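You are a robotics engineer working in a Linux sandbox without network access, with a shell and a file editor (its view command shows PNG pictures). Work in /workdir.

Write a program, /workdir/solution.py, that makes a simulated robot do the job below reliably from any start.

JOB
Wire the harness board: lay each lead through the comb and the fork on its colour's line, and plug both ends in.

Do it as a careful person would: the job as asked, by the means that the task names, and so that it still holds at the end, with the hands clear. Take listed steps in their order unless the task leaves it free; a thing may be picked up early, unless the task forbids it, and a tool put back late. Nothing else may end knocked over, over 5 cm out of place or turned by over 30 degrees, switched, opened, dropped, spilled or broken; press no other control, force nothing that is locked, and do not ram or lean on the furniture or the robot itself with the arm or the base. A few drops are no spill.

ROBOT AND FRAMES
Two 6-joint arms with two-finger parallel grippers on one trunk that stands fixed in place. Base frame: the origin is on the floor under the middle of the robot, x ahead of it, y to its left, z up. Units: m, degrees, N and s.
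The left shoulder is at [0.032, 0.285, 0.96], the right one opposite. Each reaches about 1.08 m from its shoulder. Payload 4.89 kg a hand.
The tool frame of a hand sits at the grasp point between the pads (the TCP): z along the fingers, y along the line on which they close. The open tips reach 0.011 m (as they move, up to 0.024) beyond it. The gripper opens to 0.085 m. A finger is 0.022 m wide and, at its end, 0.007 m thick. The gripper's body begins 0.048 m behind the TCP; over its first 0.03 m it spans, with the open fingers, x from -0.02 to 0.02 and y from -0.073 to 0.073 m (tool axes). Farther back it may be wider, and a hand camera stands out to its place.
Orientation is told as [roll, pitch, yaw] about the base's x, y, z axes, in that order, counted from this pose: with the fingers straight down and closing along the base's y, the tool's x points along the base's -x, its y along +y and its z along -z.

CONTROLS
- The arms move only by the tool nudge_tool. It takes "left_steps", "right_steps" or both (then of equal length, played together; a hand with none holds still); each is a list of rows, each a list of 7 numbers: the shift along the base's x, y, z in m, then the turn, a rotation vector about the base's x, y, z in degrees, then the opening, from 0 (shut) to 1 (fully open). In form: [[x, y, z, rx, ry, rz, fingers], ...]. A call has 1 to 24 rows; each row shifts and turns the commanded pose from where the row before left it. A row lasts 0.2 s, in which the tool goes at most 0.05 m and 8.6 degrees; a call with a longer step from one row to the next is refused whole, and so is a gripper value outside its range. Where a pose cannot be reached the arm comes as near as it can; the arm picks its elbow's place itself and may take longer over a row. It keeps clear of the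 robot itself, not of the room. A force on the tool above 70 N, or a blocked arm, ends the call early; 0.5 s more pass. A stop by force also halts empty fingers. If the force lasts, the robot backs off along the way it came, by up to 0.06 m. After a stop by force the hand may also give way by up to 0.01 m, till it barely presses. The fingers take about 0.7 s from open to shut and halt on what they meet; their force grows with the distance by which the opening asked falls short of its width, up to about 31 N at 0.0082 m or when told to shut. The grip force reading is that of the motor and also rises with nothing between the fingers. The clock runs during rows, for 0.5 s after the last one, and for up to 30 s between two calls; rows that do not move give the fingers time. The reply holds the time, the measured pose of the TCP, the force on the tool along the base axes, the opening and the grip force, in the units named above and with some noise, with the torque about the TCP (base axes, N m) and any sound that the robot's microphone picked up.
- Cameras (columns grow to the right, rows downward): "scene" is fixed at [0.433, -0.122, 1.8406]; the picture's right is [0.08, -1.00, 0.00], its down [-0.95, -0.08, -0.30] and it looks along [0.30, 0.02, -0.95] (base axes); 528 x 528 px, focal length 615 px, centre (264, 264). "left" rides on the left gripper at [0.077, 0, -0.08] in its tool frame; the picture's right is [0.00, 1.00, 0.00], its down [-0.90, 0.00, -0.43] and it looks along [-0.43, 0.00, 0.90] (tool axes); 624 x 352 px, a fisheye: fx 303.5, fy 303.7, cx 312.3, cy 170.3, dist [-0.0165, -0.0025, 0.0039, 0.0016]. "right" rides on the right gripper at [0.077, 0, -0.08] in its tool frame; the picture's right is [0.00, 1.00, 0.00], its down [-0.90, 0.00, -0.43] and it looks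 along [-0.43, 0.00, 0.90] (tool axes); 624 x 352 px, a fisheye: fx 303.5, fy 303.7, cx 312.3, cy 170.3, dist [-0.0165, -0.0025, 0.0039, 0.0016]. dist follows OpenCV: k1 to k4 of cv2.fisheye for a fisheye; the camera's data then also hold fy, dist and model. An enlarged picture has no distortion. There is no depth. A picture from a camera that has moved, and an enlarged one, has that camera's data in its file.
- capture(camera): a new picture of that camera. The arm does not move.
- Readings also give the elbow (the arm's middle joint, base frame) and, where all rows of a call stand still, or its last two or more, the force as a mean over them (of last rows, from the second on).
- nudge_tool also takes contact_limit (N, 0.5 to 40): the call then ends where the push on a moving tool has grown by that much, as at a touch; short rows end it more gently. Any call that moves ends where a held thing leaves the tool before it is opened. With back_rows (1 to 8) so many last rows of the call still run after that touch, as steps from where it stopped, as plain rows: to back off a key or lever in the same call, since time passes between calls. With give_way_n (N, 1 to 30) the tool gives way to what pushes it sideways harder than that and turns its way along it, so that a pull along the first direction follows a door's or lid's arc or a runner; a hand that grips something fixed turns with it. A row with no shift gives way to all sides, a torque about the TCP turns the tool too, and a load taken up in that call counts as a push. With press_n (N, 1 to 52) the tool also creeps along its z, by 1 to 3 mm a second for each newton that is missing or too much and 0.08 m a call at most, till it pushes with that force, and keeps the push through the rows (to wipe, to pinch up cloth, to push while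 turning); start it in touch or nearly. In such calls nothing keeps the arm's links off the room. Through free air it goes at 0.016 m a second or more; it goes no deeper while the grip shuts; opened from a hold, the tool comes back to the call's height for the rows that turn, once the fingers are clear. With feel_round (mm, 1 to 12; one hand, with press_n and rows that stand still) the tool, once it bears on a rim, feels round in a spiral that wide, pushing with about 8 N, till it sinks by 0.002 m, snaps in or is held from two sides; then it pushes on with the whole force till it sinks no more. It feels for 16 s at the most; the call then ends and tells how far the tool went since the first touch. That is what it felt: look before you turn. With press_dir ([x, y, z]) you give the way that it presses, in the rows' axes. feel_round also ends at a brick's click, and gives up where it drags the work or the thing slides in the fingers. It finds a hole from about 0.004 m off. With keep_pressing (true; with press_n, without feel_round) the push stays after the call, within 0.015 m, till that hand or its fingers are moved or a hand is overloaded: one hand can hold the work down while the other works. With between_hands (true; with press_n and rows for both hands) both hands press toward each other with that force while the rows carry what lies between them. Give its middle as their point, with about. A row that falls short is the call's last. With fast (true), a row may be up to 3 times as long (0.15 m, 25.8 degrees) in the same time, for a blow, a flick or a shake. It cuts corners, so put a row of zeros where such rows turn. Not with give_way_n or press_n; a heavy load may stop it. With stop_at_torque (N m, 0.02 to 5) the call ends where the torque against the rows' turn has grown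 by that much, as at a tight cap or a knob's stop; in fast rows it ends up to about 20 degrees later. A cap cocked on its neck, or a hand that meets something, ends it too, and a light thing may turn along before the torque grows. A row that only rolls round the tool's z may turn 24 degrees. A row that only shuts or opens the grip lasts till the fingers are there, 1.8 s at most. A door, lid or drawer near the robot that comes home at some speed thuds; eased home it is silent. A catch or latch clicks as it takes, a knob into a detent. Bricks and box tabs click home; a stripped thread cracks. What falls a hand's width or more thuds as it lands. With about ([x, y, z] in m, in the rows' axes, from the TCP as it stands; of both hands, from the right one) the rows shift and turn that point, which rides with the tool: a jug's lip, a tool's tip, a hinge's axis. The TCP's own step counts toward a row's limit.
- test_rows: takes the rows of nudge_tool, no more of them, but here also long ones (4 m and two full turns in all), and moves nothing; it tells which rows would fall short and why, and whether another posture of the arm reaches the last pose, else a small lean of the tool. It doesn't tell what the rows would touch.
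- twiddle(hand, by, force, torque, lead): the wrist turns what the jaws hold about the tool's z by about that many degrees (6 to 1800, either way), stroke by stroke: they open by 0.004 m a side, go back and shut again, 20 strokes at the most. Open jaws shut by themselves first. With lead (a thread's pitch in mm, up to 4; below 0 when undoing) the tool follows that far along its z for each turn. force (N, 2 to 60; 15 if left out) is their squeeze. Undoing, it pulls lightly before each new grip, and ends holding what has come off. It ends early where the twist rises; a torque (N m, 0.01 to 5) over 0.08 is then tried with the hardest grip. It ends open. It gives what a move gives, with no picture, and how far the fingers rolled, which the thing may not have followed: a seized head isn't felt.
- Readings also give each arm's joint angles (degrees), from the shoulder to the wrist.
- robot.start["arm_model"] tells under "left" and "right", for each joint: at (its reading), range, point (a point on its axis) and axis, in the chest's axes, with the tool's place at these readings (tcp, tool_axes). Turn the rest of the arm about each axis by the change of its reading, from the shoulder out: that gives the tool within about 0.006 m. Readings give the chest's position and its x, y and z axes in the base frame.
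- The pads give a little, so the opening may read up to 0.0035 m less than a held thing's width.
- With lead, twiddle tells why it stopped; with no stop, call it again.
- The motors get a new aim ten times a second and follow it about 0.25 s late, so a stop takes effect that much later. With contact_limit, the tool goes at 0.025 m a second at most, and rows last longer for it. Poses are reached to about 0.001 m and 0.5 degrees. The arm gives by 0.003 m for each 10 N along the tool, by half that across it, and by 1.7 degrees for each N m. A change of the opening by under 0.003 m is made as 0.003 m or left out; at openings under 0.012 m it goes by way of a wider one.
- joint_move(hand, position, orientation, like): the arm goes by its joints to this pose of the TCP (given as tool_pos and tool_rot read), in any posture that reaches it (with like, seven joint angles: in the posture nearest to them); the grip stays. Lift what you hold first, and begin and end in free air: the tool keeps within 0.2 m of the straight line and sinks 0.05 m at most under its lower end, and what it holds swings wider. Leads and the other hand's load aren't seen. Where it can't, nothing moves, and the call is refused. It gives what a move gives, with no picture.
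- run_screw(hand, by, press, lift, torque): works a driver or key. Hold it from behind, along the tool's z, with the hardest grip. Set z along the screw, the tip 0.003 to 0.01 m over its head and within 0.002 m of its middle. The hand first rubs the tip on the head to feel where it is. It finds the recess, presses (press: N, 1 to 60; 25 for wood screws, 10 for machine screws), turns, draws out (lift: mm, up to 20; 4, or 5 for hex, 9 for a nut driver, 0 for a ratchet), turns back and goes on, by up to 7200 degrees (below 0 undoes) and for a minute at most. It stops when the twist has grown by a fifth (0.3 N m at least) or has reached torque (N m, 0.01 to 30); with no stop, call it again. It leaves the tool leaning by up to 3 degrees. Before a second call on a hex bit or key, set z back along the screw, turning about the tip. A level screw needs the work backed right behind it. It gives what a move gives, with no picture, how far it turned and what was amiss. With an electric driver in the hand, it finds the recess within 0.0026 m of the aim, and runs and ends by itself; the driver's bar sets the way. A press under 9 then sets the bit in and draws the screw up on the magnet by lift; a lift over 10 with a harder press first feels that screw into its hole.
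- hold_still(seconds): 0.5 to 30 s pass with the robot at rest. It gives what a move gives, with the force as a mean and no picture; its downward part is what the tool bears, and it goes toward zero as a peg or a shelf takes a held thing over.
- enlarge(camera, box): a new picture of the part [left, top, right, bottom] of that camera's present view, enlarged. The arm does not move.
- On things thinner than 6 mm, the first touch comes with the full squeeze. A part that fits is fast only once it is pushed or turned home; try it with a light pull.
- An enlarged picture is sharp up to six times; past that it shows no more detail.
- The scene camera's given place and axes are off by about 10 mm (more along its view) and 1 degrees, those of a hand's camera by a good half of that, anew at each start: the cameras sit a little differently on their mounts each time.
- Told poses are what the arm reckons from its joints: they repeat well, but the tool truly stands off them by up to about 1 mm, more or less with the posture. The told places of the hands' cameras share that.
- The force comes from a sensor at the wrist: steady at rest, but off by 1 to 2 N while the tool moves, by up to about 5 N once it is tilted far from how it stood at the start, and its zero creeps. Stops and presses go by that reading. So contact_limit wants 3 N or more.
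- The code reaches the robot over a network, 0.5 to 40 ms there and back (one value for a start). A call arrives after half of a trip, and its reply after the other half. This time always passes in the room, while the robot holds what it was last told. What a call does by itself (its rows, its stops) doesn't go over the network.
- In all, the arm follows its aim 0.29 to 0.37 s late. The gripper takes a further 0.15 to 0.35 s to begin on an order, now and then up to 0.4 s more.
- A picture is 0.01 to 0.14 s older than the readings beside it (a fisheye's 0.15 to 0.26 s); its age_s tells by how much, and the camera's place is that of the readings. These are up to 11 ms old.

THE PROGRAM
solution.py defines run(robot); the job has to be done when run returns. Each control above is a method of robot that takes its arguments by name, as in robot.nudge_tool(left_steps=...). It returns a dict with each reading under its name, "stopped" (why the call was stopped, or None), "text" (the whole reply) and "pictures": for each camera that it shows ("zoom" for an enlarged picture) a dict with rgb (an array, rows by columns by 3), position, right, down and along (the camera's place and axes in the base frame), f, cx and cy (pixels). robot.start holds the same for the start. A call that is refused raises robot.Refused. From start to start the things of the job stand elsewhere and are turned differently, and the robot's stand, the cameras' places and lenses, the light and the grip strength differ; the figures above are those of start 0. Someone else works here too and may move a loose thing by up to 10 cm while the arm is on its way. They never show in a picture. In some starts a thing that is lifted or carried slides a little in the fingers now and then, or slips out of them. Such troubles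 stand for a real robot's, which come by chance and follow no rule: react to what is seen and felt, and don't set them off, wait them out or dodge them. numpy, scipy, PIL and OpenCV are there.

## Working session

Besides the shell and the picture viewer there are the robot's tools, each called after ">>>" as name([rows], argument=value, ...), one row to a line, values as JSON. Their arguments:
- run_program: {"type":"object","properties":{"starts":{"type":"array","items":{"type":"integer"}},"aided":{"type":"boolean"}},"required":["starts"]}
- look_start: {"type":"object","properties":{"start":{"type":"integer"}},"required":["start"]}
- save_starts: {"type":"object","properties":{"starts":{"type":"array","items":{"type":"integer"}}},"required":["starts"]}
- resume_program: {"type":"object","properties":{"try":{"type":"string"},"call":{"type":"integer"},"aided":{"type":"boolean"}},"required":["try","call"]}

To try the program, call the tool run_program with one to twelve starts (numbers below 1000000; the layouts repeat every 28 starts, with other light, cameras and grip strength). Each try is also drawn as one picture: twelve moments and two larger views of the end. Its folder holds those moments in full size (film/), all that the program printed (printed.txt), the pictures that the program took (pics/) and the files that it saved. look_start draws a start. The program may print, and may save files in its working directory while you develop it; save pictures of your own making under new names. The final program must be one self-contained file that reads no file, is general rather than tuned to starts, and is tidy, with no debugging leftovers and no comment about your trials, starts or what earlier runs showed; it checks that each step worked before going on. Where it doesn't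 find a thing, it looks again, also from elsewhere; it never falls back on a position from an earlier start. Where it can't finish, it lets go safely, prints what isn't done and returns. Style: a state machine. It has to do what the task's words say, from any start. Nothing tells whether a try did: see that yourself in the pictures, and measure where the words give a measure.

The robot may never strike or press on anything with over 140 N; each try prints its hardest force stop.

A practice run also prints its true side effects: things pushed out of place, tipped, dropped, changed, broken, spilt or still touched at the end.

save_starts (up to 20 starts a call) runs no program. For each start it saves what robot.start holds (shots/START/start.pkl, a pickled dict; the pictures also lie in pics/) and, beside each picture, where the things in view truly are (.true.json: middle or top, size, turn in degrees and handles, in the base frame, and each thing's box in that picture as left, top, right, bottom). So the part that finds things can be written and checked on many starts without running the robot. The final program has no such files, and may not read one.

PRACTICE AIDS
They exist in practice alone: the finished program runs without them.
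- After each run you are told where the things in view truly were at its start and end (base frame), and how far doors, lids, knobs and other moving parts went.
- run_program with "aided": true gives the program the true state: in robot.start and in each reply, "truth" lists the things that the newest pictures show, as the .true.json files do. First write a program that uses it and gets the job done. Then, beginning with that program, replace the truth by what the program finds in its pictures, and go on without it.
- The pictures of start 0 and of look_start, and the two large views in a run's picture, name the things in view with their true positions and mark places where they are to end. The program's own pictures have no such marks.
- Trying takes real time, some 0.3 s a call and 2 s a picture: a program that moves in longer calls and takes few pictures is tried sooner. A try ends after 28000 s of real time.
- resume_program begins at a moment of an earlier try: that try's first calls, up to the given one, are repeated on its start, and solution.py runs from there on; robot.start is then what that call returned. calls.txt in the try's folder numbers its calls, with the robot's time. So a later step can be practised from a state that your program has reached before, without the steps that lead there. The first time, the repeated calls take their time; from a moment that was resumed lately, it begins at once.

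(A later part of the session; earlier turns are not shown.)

```bash
cd /workdir; sed -n 296,512p src/f_machine.py
```

```text
            way = offset > 15 * MM and self.chart_way(hand, self.chart_home, PUSHING_HOOKS)
            if way:
                self.pushed_corners.append(corner)
                return hand, way
        return None

    def look_at_hold(self, hand):
        """Measures how the plug sits in the fingers; gives the view that showed it."""
        tool = self.rig.tool(hand)
        plug = tool @ self.held[hand]
        view = self.rig.enlarge(hand, plug(10 * MM * EY), 75 * MM)
        starts = [plug @ Pose(mm(0, ahead, -lower), turn(pitch * EX))
                  for pitch in (0, 20, -20) for ahead, lower in ((0, 0), (5, 0), (-5, 0), (0, 4))]
        plug, share = best_plug_fit(view, self.line.channel, starts, spread(mm(0.7, 4, 4), (10, 0.4, 0.4)), tool)
        if share < 0.55:
            raise Trouble("the plug does not sit properly in the fingers")
        self.held[hand] = tool.inv() @ plug
        if self.held[hand].p[2] > FINGERTIP + 4 * MM:
            raise Trouble("the plug has slid to the fingertips")
        return view

    def plug_in(self, hand):
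        """Pushes the plug in from the standoff till it snaps home and bears a light pull; another plug in hand goes along."""
        seat = self.line.seat(END_OF[hand])
        inward = seat.R[:, 1]
        followers = {other: self.rig.tool(other).shifted(STANDOFF * inward) for other in self.held if other != hand}

        def at(depth):
            return {name: [pose.shifted(depth * inward)] for name, pose in {hand: home, **followers}.items()}

        for _ in range(4):
            view = self.look_at_hold(hand)
            seen = view.camera.inv() @ self.rig.tool(hand)
            align_view(view, mm(2.4, 1.5, 0.8, 0.5), spread(1.5 * MM, 0.1))
            home = seat @ (view.camera @ seen @ self.held[hand]).inv() @ self.rig.tool(hand)
            if not clears_board(home(hand_points(2 * BODY_HALF[0]))):
                raise Trouble("the plug has slid too far in the fingers")
            if length(at(-STANDOFF)[hand][0].p - self.rig.tool(hand).p) < 5 * MM:
                self.move(at(-13 * MM), settle=2)
                idle = self.rig.force(hand) @ inward
                self.rig.move(at(14 * MM), step=2 * MM, loaded=True, contact_limit=PUSH_FORCE)
                depth = (self.rig.tool(hand).p - home.p) @ inward
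                for pull in PULLS if self.rig.heard("snap") else ():
                    self.move(at(depth - pull), settle=3, loaded=True)
                    if self.rig.force(hand) @ inward - idle > PULL_FORCE:
                        self.move(at(depth - 1.2 * MM))
                        self.seated[self.line].add(END_OF[hand])
                        return self.let_go(hand, 27 * MM)
            self.move(at(-STANDOFF), step=10 * MM, settle=2)
        raise Trouble(f"the plug does not go home in the {END_OF[hand]}")

    @staticmethod
    def watching(x, y=WATCH_Y):
        """The left hand's pose whose camera looks down the board from over this place."""
        R = attitude(90, -45 * EX)
        return Pose(np.array([x, y, WATCH_Z]) - R @ CAMERA_MOUNT.p, R)

    def lay(self, corners):
        """Sights the cord over the last corner, a slot, and lowers it in; tells whether it went in.

        The cord is stiff and wavy, so the hand's aim is corrected by what the other hand's camera sees.
        """
        *before, gate = corners
        ways = unit(np.diff(level(np.array(corners)), axis=0))
        camera = self.watching(*(gate - min(0.115, WATCH_Y - gate[1]) * ways[-1])[:2])
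        aim, wanted = gate.copy(), 6 * MM * (ways[-1] - ways[0])[0]
        over, within = LAY_HEIGHTS[self.failed_lays[self.line] % len(LAY_HEIGHTS)]

        def offset(*heights):
            self.move({"left": [camera] * len(heights),
                       "right": [self.trailing([*before, aim], height) for height in heights]}, step=25 * MM, settle=2)
            view = self.rig.enlarge("left", gate + heights[-1] * EZ, 0.11)
            return cord_offset(view, self.line.channel, gate, heights[-1])

        for _ in range(10):
            seen = offset(over)
            if seen is None:
                break
            aim -= np.clip(1.2 * (seen - wanted), -18 * MM, 18 * MM) * EX
            if abs(seen - wanted) < 4 * MM:
                seen = offset(over, within)
                if seen is None or abs(seen) < IN_SLOT:
                    return seen is not None
                self.move({"right": [self.trailing([*before, aim], over)]}, step=25 * MM)
                wanted -= math.copysign(5 * MM, seen)
                aim -= math.copysign(6 * MM, seen) * EX
        return False

    def lay_again(self, why):
        self.note(why)
        self.failed_lays[self.line] += 1
        if self.failed_lays[self.line] % 3 == 0:
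            return self.recover
        return self.lay_comb

    def keep_down(self):
        """Sets the left fingers on the cord: shut just before the fork, or astride the comb if that has failed twice.

        Gives the pitches of the right hand's plug that there is room for.
        """
        line = self.line
        if self.failed_lays[line] % 3 < 2:
            place, lean, gap, pitches = line.fork + 24 * MM * unit(line.comb - line.fork), 20, 0.0, FLAT_CURL
        else:
            place, lean, gap, pitches = line.comb + 2 * CORD_RADIUS * EZ, 0, 30 * MM, RAISED_CURL
        tool = backed(Pose(place + CORD_RADIUS * EZ, attitude(0, -lean * EX)), FINGERTIP)
        self.move({"left": [backed(tool, HOVER)]}, {"left": gap}, settle=2)
        self.rig.go("left", tool, step=5 * MM, contact_limit=4)
        return pitches

    def strays(self, lines):
        """Those of the lines whose cord is not seen to lie in both of its slots.

        It takes two views to tell; more are taken while a pin or another cord may be in the way.
        """
        tops = {line: PIN_HEIGHT / 2 + 2 * MM * min(self.failed_lays[line], 5) for line in lines}
        doubtful = [(line, gate) for line in lines for gate in (line.comb, line.fork)]
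        middle = np.mean([gate for _, gate in doubtful], axis=0)
        views = []
        for x in middle[0] + mm(45, -45, 0, 90, -90):
            self.move({"left": [self.watching(x)]}, settle=2)
            views.append(self.rig.enlarge("left", middle, 0.2))
            doubtful = [(line, gate) for line, gate in doubtful
                        if not any(lies_in(view, views[-1], line.channel, gate, tops[line]) for view in views[:-1])]
            if not doubtful:
                break
        return {line for line, _ in doubtful}

    # States

    def find_board(self):
        """Finds the board roughly, with whichever camera shows all of it."""
        self.line = None
        for place, camera in SEARCHES:
            self.park(place)
            picture = self.rig.robot.capture(camera=camera)["pictures"][camera]
            distance = (picture["position"][2] - np.mean(BENCH_HEIGHTS)) / -picture["along"][2]
            for board in board_guesses(picture, distance):
                view = View(picture, board.inv() @ told_camera(picture))
                if acquire(view, distance) > 130:
                    self.rig.board, self.overview = board, view if camera == "scene" else None
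                    return self.calibrate
        raise Trouble("the board is not to be seen")

    def calibrate(self):
        """Looks at the board from several sides to learn its exact pose and the cameras' errors."""
        rig, shots = self.rig, []
        targets = {"left": mm(0, 215, 10), "right": mm(0, -225, 10)}
        for yaw, lean, distance in ((90, (0, 0), 0.32), (90, (-28, 0), 0.27), (10, (0, -25), 0.25), (-50, (0, -5), 0.26)):
            self.move({hand: [rig.within_reach(hand, looking_at(targets[hand], distance, attitude(
                yaw * SIDE[hand], (lean[0] * SIDE[hand], lean[1], 0))), targets[hand])] for hand in HANDS},
                {hand: FULL_GAP for hand in HANDS}, settle=2)
            for hand in HANDS:
                view = rig.enlarge(hand, targets[hand], 0.3)
                if acquire(view, distance) > 60:
                    mount = rig.told(hand) @ CAMERA_MOUNT
                    shots.append((hand, mount, view.camera @ told_camera(view.picture).inv() @ mount))
            if shots:
                rig.board, mount_errors, _ = solve_mounts(rig.board, shots)
                rig.mount_error.update(mount_errors)
        if any(sum(shot[0] == hand for shot in shots) < 2 for hand in HANDS):
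            raise Trouble("the hands' cameras do not make out the board")
        if self.overview:
            rig.scene_error = rig.board @ self.overview.camera @ told_camera(self.overview.picture).inv()
        return self.survey

    def survey(self):
        """Maps the bench and chooses the next lead: one that is begun, else the topmost and nearest."""
        self.line, self.loose, self.disturbed = None, {}, False
        self.park()
        views = self.overlook() if self.overview else self.scout()
        for line, ends in self.seated.items():
            ends -= {end for end in ends if not shows_seated(views, line, end)}
        self.wired = {line for line in self.wired if len(self.seated[line]) == 2}
        todo = [line for line in LINES if line not in self.wired and self.setbacks[line] < MAX_SETBACKS]
        bench = Bench(views, self.seated)
        if any(len(bench.plugs[line]) + len(self.seated[line]) < 2 for line in todo):
            bench = Bench(self.scout() + views, self.seated)
        self.bench, self.chart_home = bench, self.chart_home or bench.chart
        self.caught = {line for line in todo
                       if (line in self.caught or not self.chart_moves) and bench.snag(line, line in self.caught)}
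        push = not self.caught and self.chart_moves < MAX_CHART_MOVES and self.chart_off_home() and self.chart_push()
        if push:
            return functools.partial(self.slide_chart, *push)
        self.caught |= {line for line in todo if self.easy_draws[line] == 1 and bench.snag(line, True)}
        if not todo:
            return self.inspect
        found = [line for line in todo if bench.plugs[line] or self.seated[line]]
        if not found:
            self.setbacks.update(todo)
            raise Trouble("no loose lead is to be seen")
        self.line = min(found, key=lambda line: (
            line not in self.lifted,
            bench.burden(line) + 0.2 * self.setbacks[line] + (line in self.caught) * (-0.9 if self.chart_moves else 1.9),
            max((plug.p[0] for plug in bench.plugs[line]), default=0.0)))
        return self.choose

    def choose(self):
        """Decides how to get hold of the lead."""
        plugs, seated = self.bench.plugs[self.line], self.seated[self.line]
        if "holder" in seated:
            return functools.partial(self.unplug, "right", self.lay_comb if "junction" in seated else self.recover)
        self.loose = dict(zip(HANDS[-len(plugs):], plugs))
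        handy = [plug for plug in plugs if not self.defiant(plug)]
        snag = self.line in self.caught and self.bench.snag(self.line, True)
        if snag in self.loose:
            return (functools.partial(self.tug, snag) if self.defiant(self.loose[snag])
                    else functools.partial(self.look, [snag], self.unsnag))
        if seated:
            return self.look if handy else functools.partial(self.unplug, "left", self.lay_out)
        if len(handy) == 2 and plugs[0].p[1] - plugs[1].p[1] > HANDS_APART:
            over = [line for line in self.caught if self.bench.burden(self.line, [line]) >= 1]
            if not over:
                return self.look
            hand = OTHER[self.bench.snag(over[0], True)]
            return functools.partial(self.look, [hand], functools.partial(self.fetch, hand))
        choices = handy or plugs
```

```bash
cd /workdir; cat src/e_handling.py
```

```text
# --------------------------------------------------------------------------
# Ways to take a plug, a cord or the chart, and to put them down
# --------------------------------------------------------------------------

GRIP_AXES = np.array([[0.0, -1.0, 0.0], [-1.0, 0.0, 0.0], [0.0, 0.0, -1.0]])
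GRASP_GAP = 25 * MM
CORD_GAP, COLLAR_GAP = 18 * MM, 15 * MM
OPEN_FINGERTIP, WIDE_FINGERTIP = 22.8 * MM, 11 * MM
MAX_LEAN = 56.0
APPROACH = 16 * MM
HOVER = 85 * MM
HANDS_APART = 0.26
NEAREST_X = -140 * MM
DRAW_STROKE = 10 * MM


def grasps(plug):
    """Tool poses that take a plug by its flanks so that it can be plugged in, if it lies on a wide face."""
    if abs(plug.R[2, 0]) > math.sin(math.radians(16)):
        return []
    flat = flat_plug(plug.p, bearing(plug.R[:, 1]))
    pitch = math.degrees(math.asin(plug.R[2, 1]))
    return [flat @ Pose(R=turn(tilt * EX)) @ Pose(mm(-ahead, aside, depth), GRIP_AXES).inv()
            for tilt in ([0.0] if abs(pitch) < 6 else [pitch, pitch / 2])
            for depth in (17.8, 21.0) for ahead in (4, 6.5, 2) for aside in (0, 1.5, -1.5)]


def pinches(plug):
    """(tool pose, width held) of the ways to pick a plug up however it lies.

    Lengthwise, the fingertips rest on the nose and the boot and nip the body's ends;
    that needs no room beside the plug and lets the hand lean far.
    """
    across = min((0, 2), key=lambda axis: abs(plug.R[2, axis]))
    ends = np.vstack([NOSE_CORNERS, BOOT_CORNERS]) @ plug.R.T
    ways = []
    for lean, aside, axis, sign in itertools.product(range(-49, 50, 7), mm(0, 4, -4, 7, -7), (1, across), (1, -1)):
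        y = sign * plug.R[:, axis]
        z = turn(lean * y) @ unit(y * y[2] - EZ)
        R = np.column_stack([np.cross(y, z), y, z])
        short = (ends @ -z).max() if axis == 1 else 0.0
        cost = abs(lean) + abs(aside) / MM + abs(yaw_and_lean(R)[0]) / 30
        ways.append((cost, Pose(plug.p - (short + OPEN_FINGERTIP) * z + aside * R[:, 0], R), 2 * BODY_HALF[axis]))
    return [way[1:] for way in sorted(ways, key=lambda way: way[0])]


def collars(plug):
    """Tool poses that take a plug by its boot; a pull on the cord then bears on the fingers' sides, not on their grip."""
    flat = flat_plug(plug.p, bearing(plug.R[:, 1]))
    for lean, roll, flip in itertools.product((0, 10, 20, 30), (0, 8, -8, 16, -16), (0, 180)):
        corner = -(BODY_HALF[1] + 2 * MM + 2 * BODY_HALF[2] * math.tan(math.radians(lean))) * EY
        tips = Pose(R=turn(roll * EY)) @ Pose(corner - (BODY_HALF[2] - MM) * EZ, turn(-lean * EX))
        tool = flat @ tips @ Pose((0.0, -FINGER_SECTIONS[0, 1], FINGERTIP), turn(flip * EZ) @ GRIP_AXES)
        yield backed(tool, (ground_z(plug.p) + MM - tool(hand_points(COLLAR_GAP))[:, 2].min()) / -tool.R[2, 2])


def squared(held):
    """A plug's pose in the tool frame once the pads have squared it up and centred it."""
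    axis = held.R[:, np.abs(held.R[1]).argmax()]
    return Pose(held.p * (1, 0, 1), turn(np.degrees(np.cross(axis * np.sign(axis[1]), EY))) @ held.R)


def releases(spot):
    """Poses on the ground from which a plug comes to lie flat on the spot."""
    for roll in (0, 180, 22, -22, 158, -158):
        plug = spot @ Pose(R=turn(roll * EY))
        yield plug.shifted((ground_z(spot.p) - plug(BODY_CORNERS)[:, 2].min()) * EZ)


def backed(tool, distance):
    return tool @ Pose(-distance * EZ)


def astride(side, hook, height, lean):
    """A tool pose (chart frame) with the open fingers astride one edge of the panel and the outer pad on it.

    The hand is turned inward by the hook angle, which brings that pad behind the panel.
    """
    edge = np.array([height * math.tan(math.radians(CHART_LEAN)), SIDE[side] * CHART_HALF, height])
    R = turn(-SIDE[side] * hook * EZ) @ attitude(0, -lean * EY)
    return Pose(edge - R @ (0.0, SIDE[side] * FULL_GAP / 2, WIDE_FINGERTIP - (12 + hook / 3) * MM), R)


def ajar(tool, side):
    """A pose astride the chart's edge, with the pad a little off it."""
    return tool @ Pose(SIDE[side] * 12 * MM * EY)


def swung(chart, side):
    """Where the chart comes to stand when its corner on this side is drawn up to the board."""
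    pivot = chart(-0.41 * SIDE[side] * CHART_HALF * EY)
    for angle in range(30):
        turned = Pose(pivot, turn(SIDE[side] * angle * EZ)) @ chart.shifted(-pivot)
        if turned(SIDE[side] * CHART_HALF * EY)[0] < BOARD_HALF[0] + 19 * MM:
            break
    return turned


class Room:
    """What one hand can do with one plug among the things on the bench."""

    def __init__(self, rig, hand, relief):
        self.rig, self.hand, self.relief = rig, hand, relief

    def allows(self, tool, gap, spare_reach=5 * MM, spare_height=0.3 * MM):
        yaw, lean = yaw_and_lean(tool.R)
        return (abs(yaw) <= MAX_YAW and length(lean) <= MAX_LEAN
                and min(self.rig.slack(self.hand, pose) for pose in (tool, backed(tool, 0.05))) > spare_reach
                and self.rig.forearm_height(self.hand, tool) > PIN_HEIGHT
                and self.relief.clearance(tool(hand_points(gap))) > spare_height)

    def lookout(self, plug, swing):
        """A pose over the plug from which the camera sees it, from its cord's side unless swung round."""
        yaw = np.clip(bearing(plug.R[:, 1]), -MAX_YAW, MAX_YAW)
        yaw += swing if abs(yaw + swing) <= MAX_YAW else -2 * swing
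        for height in HOVER + mm(0, 30, 60, 100, 150):
            tool = self.rig.within_reach(self.hand, Pose(plug.p + height * EZ, attitude(yaw)), plug.p)
            if self.relief.clearance(tool(hand_points(GRASP_GAP))) > 12 * MM:
                return tool
        raise Trouble("there is no room to look at a plug")

    def grasp(self, plug):
        return next((tool for tool in grasps(plug) if self.allows(tool, GRASP_GAP)), None)

    def holds(self, plug):
        """The ways to pick the plug up that have room, else those that only graze something."""
        ways = pinches(plug)
        for spare in mm(0.3, -2):
            free = [(tool, width) for tool, width in ways if self.allows(tool, width + 6 * MM, spare_height=spare)]
            if free:
                break
        return free

    def cord_holds(self, cord):
        """Tool poses that take a cord where it lies, from near its first point on."""
        for index in range(16, len(cord) - 16, 4):
            heading = bearing(cord[index + 6] - cord[index - 6])
            for yaw in sorted((heading, heading - math.copysign(180, heading)), key=abs):
                tool = Pose(level(cord[index]) + (ground_z(cord[index]) + FINGERTIP) * EZ, attitude(yaw))
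                if all(self.allows(tool, gap) for gap in (CORD_GAP, CORD_GAP / 2, 0.0)):
                    yield tool

    def chart_holds(self, charts, side, hooks, spare_reach=2 * MM):
        """The tool poses astride the chart's edge at each of its places, or None."""
        for hook, lean, height in itertools.product(hooks, (35, 45, 50), mm(50, 65, 80)):
            tools = [chart @ astride(side, hook, height, lean) for chart in charts]
            if all(self.allows(ajar(tool, side).shifted(-8 * MM * EZ), FULL_GAP, spare_reach) for tool in tools):
                return tools
        return None

    def suits(self, spot):
        """Whether a plug could be let go of here and grasped again."""
        gaps = GRASP_GAP + (mm(8, 24) if spot.p[2] > 0 else mm(8))
        return self.relief.bare(spot) and all(self.allows(grasps(spot)[0], gap, 15 * MM) for gap in gaps)

    def spots(self, plug, partner, cord_length, tethered, change):
        """Places where the plug would lie ready to be grasped, at least a change away, the handiest first.

        The partner is the lead's other plug; unless it is tethered, the cord may drag it.
        """
        usual = 90 * SIDE[self.hand]
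        present = bearing(plug.R[:, 1])
        x, y = np.meshgrid(np.arange(NEAREST_X, 0.26, 6 * MM), np.arange(-0.46, 0.46, 12 * MM))
        points = np.column_stack([x.ravel(), y.ravel(), np.zeros(x.size)])
        points[:, 2] = ground_z(points) + BODY_HALF[2]
        ranked = []
        for heading in (present, usual, 0):
            boots = points + flat_plug(np.zeros(3), heading)(BOOT_END)
            slack = cord_length - np.linalg.norm(boots - partner(BOOT_END), axis=1)
            away = np.linalg.norm(points - plug.p, axis=1) + 0.4 * MM * abs(heading - present)
            cost = (away + 1.5 * np.maximum(0, 12 * MM - slack) + 25 * MM * (points[:, 2] > 0)
                    + 0.3 * MM * abs(heading - usual))
            fair = slack > 50 * MM if tethered else (points[:, 1] - partner.p[1]) * SIDE[self.hand] > HANDS_APART + 0.02
            fair &= away >= change
            ranked += [(price, point, heading) for price, point in zip(cost[fair], points[fair])]
        spots = (flat_plug(point, heading) for _, point, heading in sorted(ranked, key=lambda entry: entry[0]))
        return itertools.islice(filter(self.suits, spots), 60)

    def way_to(self, spot, tool, plug, width):
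        """Poses that carry the plug, held by this tool pose, over to the spot and down; or None."""
        held = tool.inv() @ plug
        points = np.vstack([hand_points(width), held(PLUG_CORNERS)])
        for release in releases(spot):
            down = release @ held.inv()
            sunk = ground_z(spot.p) + 0.5 * MM - down(hand_points(width + 8 * MM))[:, 2].min()
            down = down.shifted(np.clip(sunk, 0.0, 5 * MM) * EZ)
            if not self.allows(down, width + 8 * MM):
                continue
            for lift in mm(20, 40, 60, 80, 110):
                a, b = (backed(pose, APPROACH).shifted((lift - APPROACH) * EZ) for pose in (tool, down))
                over = [between(a, b, share) for share in np.linspace(0, 1, 4 + int(length(b.p - a.p) / 0.01))]
                if all(self.relief.clearance(pose(points)) > 8 * MM and self.rig.slack(self.hand, pose) > 0
                       for pose in over):
                    return [backed(tool, APPROACH), a, b, backed(down, APPROACH), down]
        return None

    def way_by_cord(self, spot, tool, plug):
        """Poses that draw the plug back by its cord, dangle it over to the spot and lower it; or None."""
        down = tool.shifted(spot.p - plug.p)
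        down.p[2] = ground_z(down.p) + FINGERTIP + 8 * MM
        if length(spot.p - plug.p) < 40 * MM or not self.allows(down, CORD_GAP):
            return None
        back = tool.shifted(25 * MM * (unit(level(tool.p - plug.p)) + EZ))
        return [back] + [self.rig.within_reach(self.hand, pose.shifted(0.1 * EZ)) for pose in (back, down)] + [down]

    def draw(self, plug, other_tool):
        """A tool pose that collars the plug and a way to draw it outward beside the other, open hand; or None."""
        fence = KDTree(other_tool(hand_points(FULL_GAP)))
        holds = [tool for tool in collars(plug) if self.allows(tool, COLLAR_GAP)]
        for spare, lean, tool, x in itertools.product(mm(10, 4), (0, 12, 24), holds, BOARD_HALF[0] + mm(10, 20, 32)):
            way = self.way_out(tool, lean, x)
            if len(way) > 8 and all(fence.query(pose(hand_points(COLLAR_GAP)))[0].min() > spare
                                    and self.allows(pose, COLLAR_GAP) for pose in way):
                return tool, way
        return None

    def way_out(self, tool, lean, x):
        """Poses, a stroke apart, that lift a collared plug, leaned outward at first, and draw it out along a line at x."""
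        outward = SIDE[self.hand] * EY
        first = Pose(tool.p + 10 * MM * EZ, turn(lean * np.cross(EZ, outward)) @ tool.R)
        later = Pose((x, tool.p[1], TABLE_Z + FINGERTIP + 22 * MM), attitude(math.copysign(90, yaw_and_lean(tool.R)[0])))
        return [self.rig.within_reach(self.hand, between(first, later, np.clip(travel / 0.07 - 0.2, 0, 1)).shifted(travel * outward))
                for travel in np.arange(0.0, min(0.28, BENCH_AREA[1][1] - 0.12 - abs(tool.p[1])), DRAW_STROKE)]
```

```bash
cd /workdir; cat src/c_rig.py src/d_bench.py
```

```text
# --------------------------------------------------------------------------
# The robot, addressed in the board frame
# --------------------------------------------------------------------------

HANDS = ("left", "right")
SIDE = {"left": 1, "right": -1}
OTHER = {"left": "right", "right": "left"}
FINGERS_DOWN = np.diag([-1.0, 1.0, -1.0])
CAMERA_MOUNT = Pose((0.077, 0.0, -0.08))
CAMERA_LOOK = unit(np.array([-0.43, 0.0, 0.90]))
FINGER_SECTIONS = np.array([(0, 11, 7), (4.5, 7.5, 13.5), (10, 11, 7), (16, 7.5, 13.5), (23, 11, 7), (32, 15, 14),
                            (38, 15, 30), (50, 15, 39), (62, 18, 48), (78, 20, 58)]) * MM
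CAMERA_SECTIONS = np.array([(96, 60, 78), (107, 60, 92), (135, 72, 105)]) * MM
FOREARM_RADIUS = 66 * MM
MAX_YAW = 135.0
ROW_SHIFT, ROW_TURN, ROWS_PER_CALL = 0.046, 8.0, 24


class Trouble(Exception):
    """A step did not work out."""


def attitude(yaw, lean=(0.0, 0.0, 0.0)):
    """Tool axes: fingers down, turned by yaw, then leaned by a level rotation vector."""
    return turn(lean) @ turn(yaw * EZ) @ FINGERS_DOWN


def yaw_and_lean(R):
    axis = np.cross(-EZ, R[:, 2])
    lean = unit(axis) * math.degrees(math.atan2(length(axis), -R[2, 2]))
    return bearing((turn(-lean) @ R @ FINGERS_DOWN)[:, 0]), lean


def between(a, b, share):
    """A tool pose part way from a to b; the wrist never turns through its back."""
    (yaw_a, lean_a), (yaw_b, lean_b) = yaw_and_lean(a.R), yaw_and_lean(b.R)
    return Pose(a.p + share * (b.p - a.p),
                attitude(yaw_a + share * (yaw_b - yaw_a), lean_a + share * (lean_b - lean_a)))


def looking_at(point, distance, R):
    """The tool pose with these axes whose camera has the point in its middle."""
    return Pose(point - R @ (CAMERA_MOUNT.p + distance * CAMERA_LOOK), R)


def outline(rise, xs, ys):
    """Points round a section of the hand, at a height over the fingertips (tool frame)."""
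    middle = np.array([np.mean(xs), np.mean(ys), FINGERTIP - MM - rise])
    spacing = min(6 * MM, 2.5 * MM + rise / 12)
    return along_polyline(rectangle(middle, np.ptp(xs) / 2 * EX, np.ptp(ys) / 2 * EY), spacing)[0]


def finger_points(gap):
    """Points on each of the two fingers at this opening."""
    return [np.vstack([outline(rise, (-half, half), (side * gap / 2, side * (gap / 2 + thickness)))
                       for rise, half, thickness in FINGER_SECTIONS]) for side in (-1, 1)]


@functools.lru_cache(maxsize=32)
def hand_points(gap):
    camera = [outline(rise, (near, far), mm(-17, 17)) for rise, near, far in along_polyline(CAMERA_SECTIONS, 6 * MM)[0]]
    return np.vstack(finger_points(gap) + camera)


class Arm:
    """Link lengths of one arm, taken from the robot's model of it."""

    def __init__(self, model, chest):
        points, axes = np.array(model["point"]), np.array(model["axis"])
        tool_z = np.array(model["tool_axes"])[2]
        wrist = points[6] + tool_z * ((points[5] - points[6]) @ tool_z)
        self.shoulder = chest + points[0]
        self.tool = length(np.array(model["tcp"]) - wrist)
        self.offset = (wrist - points[0]) @ axes[1]
        self.wrist_link = abs((wrist - points[5]) @ axes[5])
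        self.span = sum(length(np.cross(points[i] - points[j], axes[1])) for i, j in ((3, 1), (4, 3)))

    def forearm_end(self, tool):
        """Where the forearm ends when the tool has this pose (base frame)."""
        wrist = tool.p - self.tool * tool.R[:, 2] - self.shoulder
        heading = math.radians(bearing(wrist)) - math.asin(np.clip(self.offset / length(wrist[:2]), -1, 1))
        across = np.array([-math.sin(heading), math.cos(heading), 0.0])
        return self.shoulder + wrist - self.offset * across - self.wrist_link * unit(np.cross(tool.R[:, 2], across))


class Rig:
    """Moves the hands and takes calibrated views."""

    def __init__(self, robot):
        self.robot, self.reading = robot, robot.start
        self.board = Pose()
        self.scene_error = Pose()
        self.mount_error = {hand: Pose() for hand in HANDS}
        self.aim = {hand: self.told(hand) for hand in HANDS}
        self.opening = {hand: 1.0 for hand in HANDS}
        chest = np.array(robot.start["chest position"])
        self.arms = {hand: Arm(robot.start["arm_model"][hand], chest) for hand in HANDS}
        self.lens = dict(robot.start["pictures"])
        self.lens_on_tool = {hand: self.told(hand).inv() @ told_camera(self.lens[hand]) for hand in HANDS}

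    def told(self, hand):
        R = Rotation.from_euler("xyz", self.reading[hand + "_tool_rot"], degrees=True).as_matrix()
        return Pose(self.reading[hand + "_tool_pos"], R @ FINGERS_DOWN)

    def tool(self, hand):
        return self.board.inv() @ self.told(hand)

    def gap(self, hand):
        return self.reading[hand + "_finger_gap"]

    def force(self, hand):
        return np.array(self.reading[hand + "_wrist_force"]) @ self.board.R

    def heard(self, sound):
        return sound in (self.reading.get("heard") or "")

    def slack(self, hand, tool):
        """How much farther the arm could stretch than this pose needs."""
        arm = self.arms[hand]
        return arm.span - length(arm.forearm_end(self.board @ tool) - arm.shoulder)

    def forearm_height(self, hand, tool):
        return self.arms[hand].forearm_end(self.board @ tool)[2] - FOREARM_RADIUS - self.board.p[2]

    def within_reach(self, hand, tool, pivot=None, most=56):
        """The pose, leaned about the pivot as little as the arm's length needs."""
        pivot = tool.p if pivot is None else pivot
        outward = unit(level(pivot - self.board.inv()(self.arms[hand].shoulder)))
        for angle in range(0, most, 2):
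            leaned = Pose(pivot, turn(angle * np.cross(outward, EZ))) @ tool.shifted(-pivot)
            if self.slack(hand, leaned) > 12 * MM:
                return leaned
        raise Trouble(f"a place is out of the {hand} hand's reach")

    def move(self, paths, gaps=None, step=ROW_SHIFT, settle=0, loaded=False, **options):
        """Takes each hand through its list of poses, in step with the other.

        Rows count from where the hand was found after the last move; if that one ended
        loaded, with the arm sprung, they count from where it was told to be.
        Gives the reason why the robot stopped early, or None.
        """
        for hand, gap in (gaps or {}).items():
            self.opening[hand] = min(1.0, gap / FULL_GAP)
        poses = {hand: [self.aim[hand]] for hand in paths}
        for targets in zip(*paths.values()):
            legs = {hand: (poses[hand][-1], self.board @ target) for hand, target in zip(paths, targets)}
            count = max(self._row_count(a, b, step) for a, b in legs.values())
            for hand, (a, b) in legs.items():
                poses[hand] += [between(a, b, (i + 1) / count) for i in range(count)]
        for hand in paths:
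            poses[hand] += [poses[hand][-1]] * settle
        for first in range(0, len(next(iter(poses.values()))) - 1, ROWS_PER_CALL):
            stopped = self._play({hand: poses[hand][first:first + ROWS_PER_CALL + 1] for hand in paths}, loaded, options)
            if stopped:
                return stopped
        return None

    @staticmethod
    def _row_count(a, b, step):
        (yaw_a, lean_a), (yaw_b, lean_b) = yaw_and_lean(a.R), yaw_and_lean(b.R)
        swing = math.hypot(yaw_b - yaw_a, length(lean_b - lean_a)) + 0.3 * length(lean_b - lean_a)
        return max(1, math.ceil(length(b.p - a.p) / step), math.ceil(swing / ROW_TURN))

    def _play(self, poses, loaded, options):
        rows = {hand + "_steps": [[*map(float, b.p - a.p), *map(float, turn_vector(b.R @ a.R.T)), self.opening[hand]]
                                  for a, b in zip(path[:-1], path[1:])] for hand, path in poses.items()}
        self.reading = self.robot.nudge_tool(**rows, **options)
        self.aim = {hand: self.told(hand) for hand in HANDS}
        if self.reading["stopped"]:
            return self.reading["stopped"]
        for hand, path in poses.items():
            if loaded:
                self.aim[hand] = path[-1]
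            elif length(self.aim[hand].p - path[-1].p) > 15 * MM:
                return f"the {hand} hand fell short"
        return None

    def go(self, hand, *poses, gap=None, **options):
        return self.move({hand: list(poses)}, None if gap is None else {hand: gap}, **options)

    def grip(self, hands, gap):
        self.move({hand: [self.tool(hand)] for hand in hands}, {hand: gap for hand in hands})

    def _camera(self, name, told):
        if name == "scene":
            return self.board.inv() @ self.scene_error @ told
        mount = self.told(name) @ CAMERA_MOUNT
        return self.board.inv() @ mount @ self.mount_error[name] @ mount.inv() @ told

    def enlarge(self, name, point, width):
        """A view that shows about this width around the point."""
        lens = self.lens[name]
        told = told_camera(lens) if name == "scene" else self.told(name) @ self.lens_on_tool[name]
        local = self._camera(name, told).inv()(point)
        rows, columns = lens["rgb"].shape[:2]
        half = min(lens["f"] * width / length(local) / 2, rows / 2 if name == "scene" else 0.4 * rows)
        middle = np.clip(project(lens, local), half, np.array([columns, rows]) - half)
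        return self.zoom(name, middle, half)

    def zoom(self, name, middle, half):
        """A view of a square of the camera's pixels."""
        box = [int(round(value)) for value in (*(middle - half), *(middle + half))]
        picture = self.robot.enlarge(camera=name, box=box)["pictures"]["zoom"]
        fingers = None if name == "scene" else [self.tool(name)(finger) for finger in finger_points(self.gap(name))]
        return View(picture, self._camera(name, told_camera(picture)), fingers)


# --------------------------------------------------------------------------
# What lies on the bench, and where a hand has room
# --------------------------------------------------------------------------

PLUG_CORNERS = np.vstack([BODY_CORNERS, NOSE_CORNERS, BOOT_CORNERS])
PLUG_FOOTPRINT = np.array(list(itertools.product(mm(*range(-11, 12, 2)), mm(*range(-24, 25, 2)), [0.0])))
CORD_RUN = np.outer(mm(*range(-60, -24, 4)), EY)


def clears_board(points):
    return points[:, 2].min() > 0 and not any(np.all((points > low) & (points < high), axis=1).any() for low, high in BLOCKS)


def find_chart(plan, eye):
    """The cells of the plan that the chart covers (a large white area behind the board), and the chart's pose.

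    Its foot is the near side of that area that runs across the line of sight from the eye.
    Chart frame: origin in the middle of its foot, x toward its back, z up.
    """
    beside = plan.seen & np.any(np.abs(plan.points[..., :2]) > BOARD_HALF + 8 * MM, axis=-1)
    grey = plan.rgb.min(axis=-1)
    on_board = plan.seen & (ground_z(plan.points) == 0)
    near = beside & np.all(np.abs(plan.points[..., :2]) < BOARD_HALF + 70 * MM, axis=-1)
    white = beside & (plan.points[..., 0] > 0) & (grey > (np.median(grey[on_board]) + np.median(grey[near])) / 2)
    labels, _ = ndimage.label(morph(morph(white, cv2.MORPH_CLOSE, 4), cv2.MORPH_OPEN, 4))
    areas = np.bincount(labels.ravel(), minlength=2)[1:]
    covered = np.zeros(grey.shape, np.uint8)
    if areas.max() < 4000:
        return covered > 0, None
    hull = cv2.convexHull(np.argwhere(labels == areas.argmax() + 1)[:, ::-1].astype(np.int32))
    cv2.fillConvexPoly(covered, hull, 1)
    corners = [plan.points[row, column] for column, row in cv2.approxPolyDP(hull, 6, True)[:, 0]]
    middle = np.mean(corners, axis=0)
    sides = [sorted(side, key=lambda end: end[1]) for side in zip(corners, corners[1:] + corners[:1])]
    upright = turn(bearing(middle - eye) / 2 * EZ)
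    right, left = max((side for side in sides if np.cross(side[1] - side[0], middle - side[0])[2] < 0),
                      key=lambda side: np.abs((side[1] - side[0]) @ upright) @ (EY - EX))
    return covered > 0, Pose(level(right + left) / 2 + TABLE_Z * EZ, turn((bearing(left - right) - 90) * EZ))


class Bench:
    """The loose plugs and cords, and the height of everything, from a set of views."""

    def __init__(self, views, seated):
        self.plan = plan = Plan(views, *BENCH_AREA, BODY_HALF[2])
        self.covered, self.chart = find_chart(plan, views[-1].camera.p)
        plan.masks &= ~self.covered
        plan.seen &= ~self.covered
        self.begun = [line for line in LINES if seated[line]]
        self.seated = [line.seat(end) for line in LINES for end in seated[line]]
        self.cords = {}
        self.plugs = {line: self._loose_plugs(line, seated[line]) for line in LINES}

    def _loose_plugs(self, line, seated):
        """The plugs of this lead that are seen in no socket, from left to right."""
        found = [(score, plug) for score, plug in self.plan.plugs(line.channel)
                 if all(length(level(plug.p - seat.p)) > 15 * MM for seat in self.seated)][:4]
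        found += [(math.inf, line.seat(end)) for end in seated]
        pairs = [(a, b) for a, b in itertools.combinations(found, 2)
                 if length(a[1](BOOT_END) - b[1](BOOT_END)) < line.cord_length + 25 * MM]
        if seated:
            pairs = [(a, b) for a, b in pairs if a[0] < math.inf == b[0]][:1] if len(seated) == 1 else []
        best, plugs = -math.inf, [] if seated else [plug for _, plug in found[:1]]
        for (score_a, a), (score_b, b) in pairs[:3]:
            cord = self.plan.trace(line.channel, a(1.15 * BOOT_END), b(1.15 * BOOT_END))
            merit = score_a + score_b + 8 * self.plan.at(self.plan.masks[line.channel], cord[None]).mean()
            if merit > best:
                best, plugs, self.cords[line] = merit, [a] if seated else [a, b], cord
        return sorted(plugs, key=lambda plug: -plug.p[1])

    def burden(self, line, others=LINES):
        """How much of the other loose leads lies on this one's cord, or on the board where it is to go."""
        cord, burden = self.cords.get(line), 0.0
        for other, its_cord in self.cords.items():
            if other is line or other not in others or cord is None:
                continue
            burden += 0.6 * np.any(np.all(np.abs(its_cord[:, :2]) < BOARD_HALF - 6 * MM, axis=1))
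            covered = self.plan.at(self.plan.masks[other.channel], cord[None])[0] > 0.5
            runs, count = ndimage.label(ndimage.binary_dilation(covered, iterations=5))
            for run in range(1, count + 1):
                middle = cord[runs == run].mean(axis=0)
                if min(length(level(plug.p - middle)) for plug in self.plugs[other]) < 28 * MM:
                    burden += 0.3
                elif np.linalg.norm(level(its_cord - middle), axis=1).min() < 8 * MM:
                    burden += 1.0
        return burden

    def snag(self, line, known=False):
        """The side on which this lead comes out from behind the chart, if its cord is caught in the chart's foot.

        A cord that is known to have been caught counts as long as it touches the chart.
        """
        if self.chart is None or line not in self.cords:
            return None
        cord = self.cords[line]
        depth, place, _ = self.chart.inv()(cord).T
        unseen = self.plan.at(self.plan.masks[line.channel], cord[None])[0] < 0.5
        touching = (depth > -10 * MM) & (np.abs(place) < CHART_HALF + 10 * MM)
        hidden = unseen & (depth > -6 * MM) & (np.abs(place) < CHART_HALF)
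        caught = place[touching if known else hidden]
        return None if len(caught) < (1 if known else 5) else "left" if caught.mean() > 0 else "right"

    def relief(self, line, others, with_chart=True):
        """The heights round a plug of this lead; others are that lead's further plugs."""
        plugs = [plug for other in LINES if other is not line for plug in self.plugs[other]]
        return Relief(self, line, others + self.seated + plugs, self.covered & with_chart)


class Relief:
    """A height map of the bench, a little widened, for one plug to be handled in."""

    def __init__(self, bench, line, plugs, chart_cells):
        self.plan = plan = bench.plan
        self.ground = ground_z(plan.points).astype(np.float32)
        height = self.ground.copy()
        for other in LINES:
            if other is line:
                continue
            if other in bench.begun:
                cord, top = morph(plan.masks[other.channel], cv2.MORPH_DILATE, 3), PORT_Z + CORD_RADIUS
            else:
                printed = np.zeros(height.shape, np.uint8)
                cv2.polylines(printed, [np.round(plan.cells(other.printed)).astype(np.int32)], False, 1, 11)
                cord, top = plan.masks[other.channel] & (printed == 0), self.ground + 2 * CORD_RADIUS
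            height = np.where(cord, np.maximum(height, top), height).astype(np.float32)
        solids = [box_corners(*block) for block in BLOCKS]
        solids += [pin + box_corners(mm(-2.5, -2.5, 0), (PIN_RADIUS, PIN_RADIUS, PIN_HEIGHT)) for pin in PINS]
        solids += [plug(part) for plug in plugs for part in (BODY_CORNERS * 1.15, NOSE_CORNERS, BOOT_CORNERS, CORD_STUB)]
        for corners in sorted(solids, key=lambda corners: corners[:, 2].max()):
            cv2.fillConvexPoly(height, cv2.convexHull(np.round(plan.cells(corners)).astype(np.int32)),
                               float(corners[:, 2].max()))
        depth = cv2.distanceTransform(chart_cells.astype(np.uint8), cv2.DIST_L2, 3) * plan.cell
        self.height = cv2.dilate(np.maximum(height, TABLE_Z + 4 * depth), disc(1))

    def _under(self, image, points):
        column, row = np.round(self.plan.cells(points)).astype(int).T
        return image[np.clip(row, 0, image.shape[0] - 1), np.clip(column, 0, image.shape[1] - 1)]

    def clearance(self, points):
        """How far the lowest of these points is above what lies under it."""
        return float((points[:, 2] - self._under(self.height, points)).min())

    def bare(self, plug):
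        """Whether the plug would rest on plain ground that has been seen, with no step up behind it for its cord."""
        points = plug(PLUG_FOOTPRINT)
        return bool(np.all(ground_z(plug(CORD_RUN)) <= ground_z(plug.p))
                    and np.all(self._under(self.height, points) < ground_z(plug.p) + 0.1 * MM)
                    and np.all(self._under(self.ground, points) > ground_z(plug.p) - 0.1 * MM)
                    and np.all(self._under(self.plan.seen, points)))
```

```bash
cd /workdir; bash dev/c.sh runs/059_start227 200 | head -150; cat dev/c.sh; cat dev/hook.py
```

```text
# compact: c.sh RUN
grep -E "^== |^!!|bench" runs/$1/out.txt | grep -vE "^==.* (lay_|plug_j|plug_h|carry|grasp)" | sed 's/^== //; s/ t[0-9]* / /' | awk '{ if ($1=="bench") {sub(/ *bench /,""); gsub(/[, ]+/," "); gsub(/\047/,""); print} else printf "%s| ", $0 }' | cut -c1-${2:-400}


import pickle as _pk, time as _time, traceback as _tb, glob as _glob, os as _os
np.set_printoptions(precision=1,suppress=True,linewidth=200)
def six(P): return P.six()*[1e3,1e3,1e3,1,1,1]
_out=open('out.txt','w'); _print=print
def note(*a): _print(*a,file=_out,flush=True)
def print(*a): _print(*a); note('!!',*a)
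class Rec:
    def __init__(s, robot, n=0):
        s._r=robot; s.start=robot.start; s.Refused=robot.Refused; s.n=n; s.clock=0; _os.makedirs('log',exist_ok=True)
    def __getattr__(s, name):
        f=getattr(s._r,name)
        def g(**kw):
            r=f(**kw); s.n+=1; s.clock=r.get('clock',s.clock)
            if name=='nudge_tool' and (r['stopped'] or r.get('heard')): note('     n%d'%s.n,(r['stopped'] or '')[:90],'|',r.get('heard'))
            return r
        return g
STATES=['find_board','calibrate','survey','look','relocate','grasp','carry','plug_junction','lay_comb','lay_fork','lay_slack','plug_holder','inspect','recover','unplug','unsnag','tug','draw_out','slide_chart','fetch','lay_out']
def vdump(v): return (v.picture,v.camera.six(),v.fingers)
def vload(t): return View(t[0],Pose.of(t[1]),t[2])
_enl=Rig.zoom
def _enlarge(s,name,point,width):
    v=_enl(s,name,point,width); v.n=s.robot.n
    _pk.dump((name,vdump(v),{h:s.tool(h).six() for h in HANDS}),open('log/v%03d.pkl'%v.n,'wb')); return v
Rig.zoom=_enlarge
_Bench=Bench.__init__
def _bench(s,views,seated):
    _Bench(s,views,seated); s.src=([_os.path.abspath('log/v%03d.pkl'%v.n) for v in views],{l.name:sorted(e) for l,e in seated.items()})
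    note('   bench',{l.name:([np.r_[p.p[:2]*1e3,bearing(p.R[:,1])].round().astype(int).tolist() for p in s.plugs[l]],round(float(s.burden(l)),1)) for l in LINES if s.plugs[l]},'chart',s.chart and six(s.chart)[[0,1,5]],[l.name for l in LINES if s.snag(l)])
Bench.__init__=_bench
def _enc(x):
    if isinstance(x,Pose): return ('P',x.six())
    if isinstance(x,Line): return ('L',x.name)
    if isinstance(x,Bench): return ('B',x.src)
    if isinstance(x,View): return ('V',vdump(x))
    if isinstance(x,collections.Counter): return ('C',[(_enc(k),v) for k,v in x.items()])
    if isinstance(x,dict): return ('D',[(_enc(k),_enc(v)) for k,v in x.items()])
    if isinstance(x,set): return ('S',[_enc(k) for k in x])
    if isinstance(x,list): return ('A',[_enc(k) for k in x])
    if isinstance(x,tuple): return ('T',[_enc(k) for k in x])
    return ('R',x)
def _dec(t):
    k,x=t; L={l.name:l for l in LINES}
    if k=='P': return Pose.of(x)
    if k=='L': return L[x]
    if k=='V': return vload(x)
    if k=='B':
        b=Bench.__new__(Bench); _Bench(b,[vload(_pk.load(open(f,'rb'))[1]) for f in x[0]],{L[n]:set(e) for n,e in x[1].items()}); b.src=x; return b
    if k=='C': return collections.Counter({_dec(a):b for a,b in x})
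    if k=='D': return {_dec(a):_dec(b) for a,b in x}
    if k=='S': return {_dec(a) for a in x}
    if k=='A': return [_dec(a) for a in x]
    if k=='T': return tuple(_dec(a) for a in x)
    return x
RIGKEYS=('board','scene_error','mount_error','aim','opening','lens_on_tool')
def _wrap_state(name):
    f=getattr(Wiring,name)
    def g(s,*a):
        n=s.rig.robot.n; note('== n%d t%.0f %s %s'%(n,s.rig.robot.clock,name,s.line.name if s.line else ''))
        _pk.dump((name,_enc({k:v for k,v in s.__dict__.items() if k!='rig' and (isinstance(v,Pose) or not callable(v))}),_enc({k:getattr(s.rig,k) for k in RIGKEYS}),s.start_file),open('log/s%03d.pkl'%n,'wb'))
        if sum(s.setbacks.values())>=ABORT or s.rig.robot.clock>TMAX or STOP(name,s): note('ABORT'); raise Abort()
        return f(s,*a)
    setattr(Wiring,name,g)
def _spy(owner,name,fmt):
    f=owner[name] if isinstance(owner,dict) else getattr(owner,name)
    def g(*a,**k):
        r=f(*a,**k); note('    ',name,fmt(r,*a)); return r
    if isinstance(owner,dict): owner[name]=g
    else: setattr(owner,name,g)
_spy(globals(),'best_plug_fit',lambda r,v,c,st,sg,tool=None:'n%d %s share %.2f'%(v.n,six(r[0]) if tool is None else six(Pose((0,0,0),GRIP_AXES).inv()@tool.inv()@r[0]),r[1]))
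_spy(globals(),'cord_offset',lambda r,v,c,g,h:'n%d ch%d y%.0f %s'%(v.n,c,g[1]*1e3,None if r is None else round(r*1e3,1)))
_spy(globals(),'solve_mounts',lambda r,b,s:'%d shots %s worst %.1f'%(len(s),six(r[0]),r[2]))
_mv=Rig.move
def _move(s,paths,gaps=None,**k):
    r=_mv(s,paths,gaps,**k)
    if r and 'fell short' in r: note('      TEXT',s.reading['text'][:400])
    if VERBOSE: note('       mv n%d'%s.robot.n,*['%s %s err %s F %s gap %.1f'%(h[0],s.tool(h).p*1e3,(s.tool(h).p-paths[h][-1].p)*1e3,s.force(h),s.gap(h)*1e3) for h in paths])
    return r
Rig.move=_move
_note=Wiring.note
def _wnote(s,setback):
    if isinstance(setback,Exception) and not isinstance(setback,Trouble): note('!! UNEXPECTED',_tb.format_exc())
    _note(s,setback)
Wiring.note=_wnote
class Abort(BaseException): pass
ABORT=3; TMAX=700; STOP=lambda name,w: False
VERBOSE=True; RESUME=None; MAIN=None
def run(robot):
    for name in STATES:
        if hasattr(Wiring,name): _wrap_state(name)
    try:
        if RESUME:
            name,st,rg,sf=_pk.load(open('/workdir/runs/%s/log/s%03d.pkl'%RESUME[:2],'rb')); name=RESUME[2] if len(RESUME)>2 else name
            robot=Rec(robot,RESUME[1]); first=_pk.load(open(sf,'rb')); robot.start={**first,**{k:v for k,v in robot.start.items() if k!='pictures'}}
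            w=Wiring(robot); w.__dict__.update(_dec(st)); w.rig.__dict__.update(_dec(rg)); w.start_file=sf
            w.find_board,real=(lambda: (w.__dict__.pop('find_board'),getattr(w,name))[1]),None
        else:
            robot=Rec(robot); w=Wiring(robot); w.start_file=_os.path.abspath('log/start.pkl'); _pk.dump(robot.start,open(w.start_file,'wb'))
        MAIN(w) if MAIN else w.run()
        note('end n%d t%.0f cpu %.0f'%(robot.n,robot.clock,_time.process_time()))
    except Abort: pass
    except Exception:
        note(_tb.format_exc()); raise

def snap(rig,tag,cams=('left','right')):
    for c in cams:
        pic=rig.robot.capture(camera=c)['pictures'][c]
        cv2.imwrite('snap_%03d_%s_%s.png'%(rig.robot.n,tag,c),pic['rgb'][...,::-1])grep: runs/runs/059_start227/out.txt: No such file or directory
```

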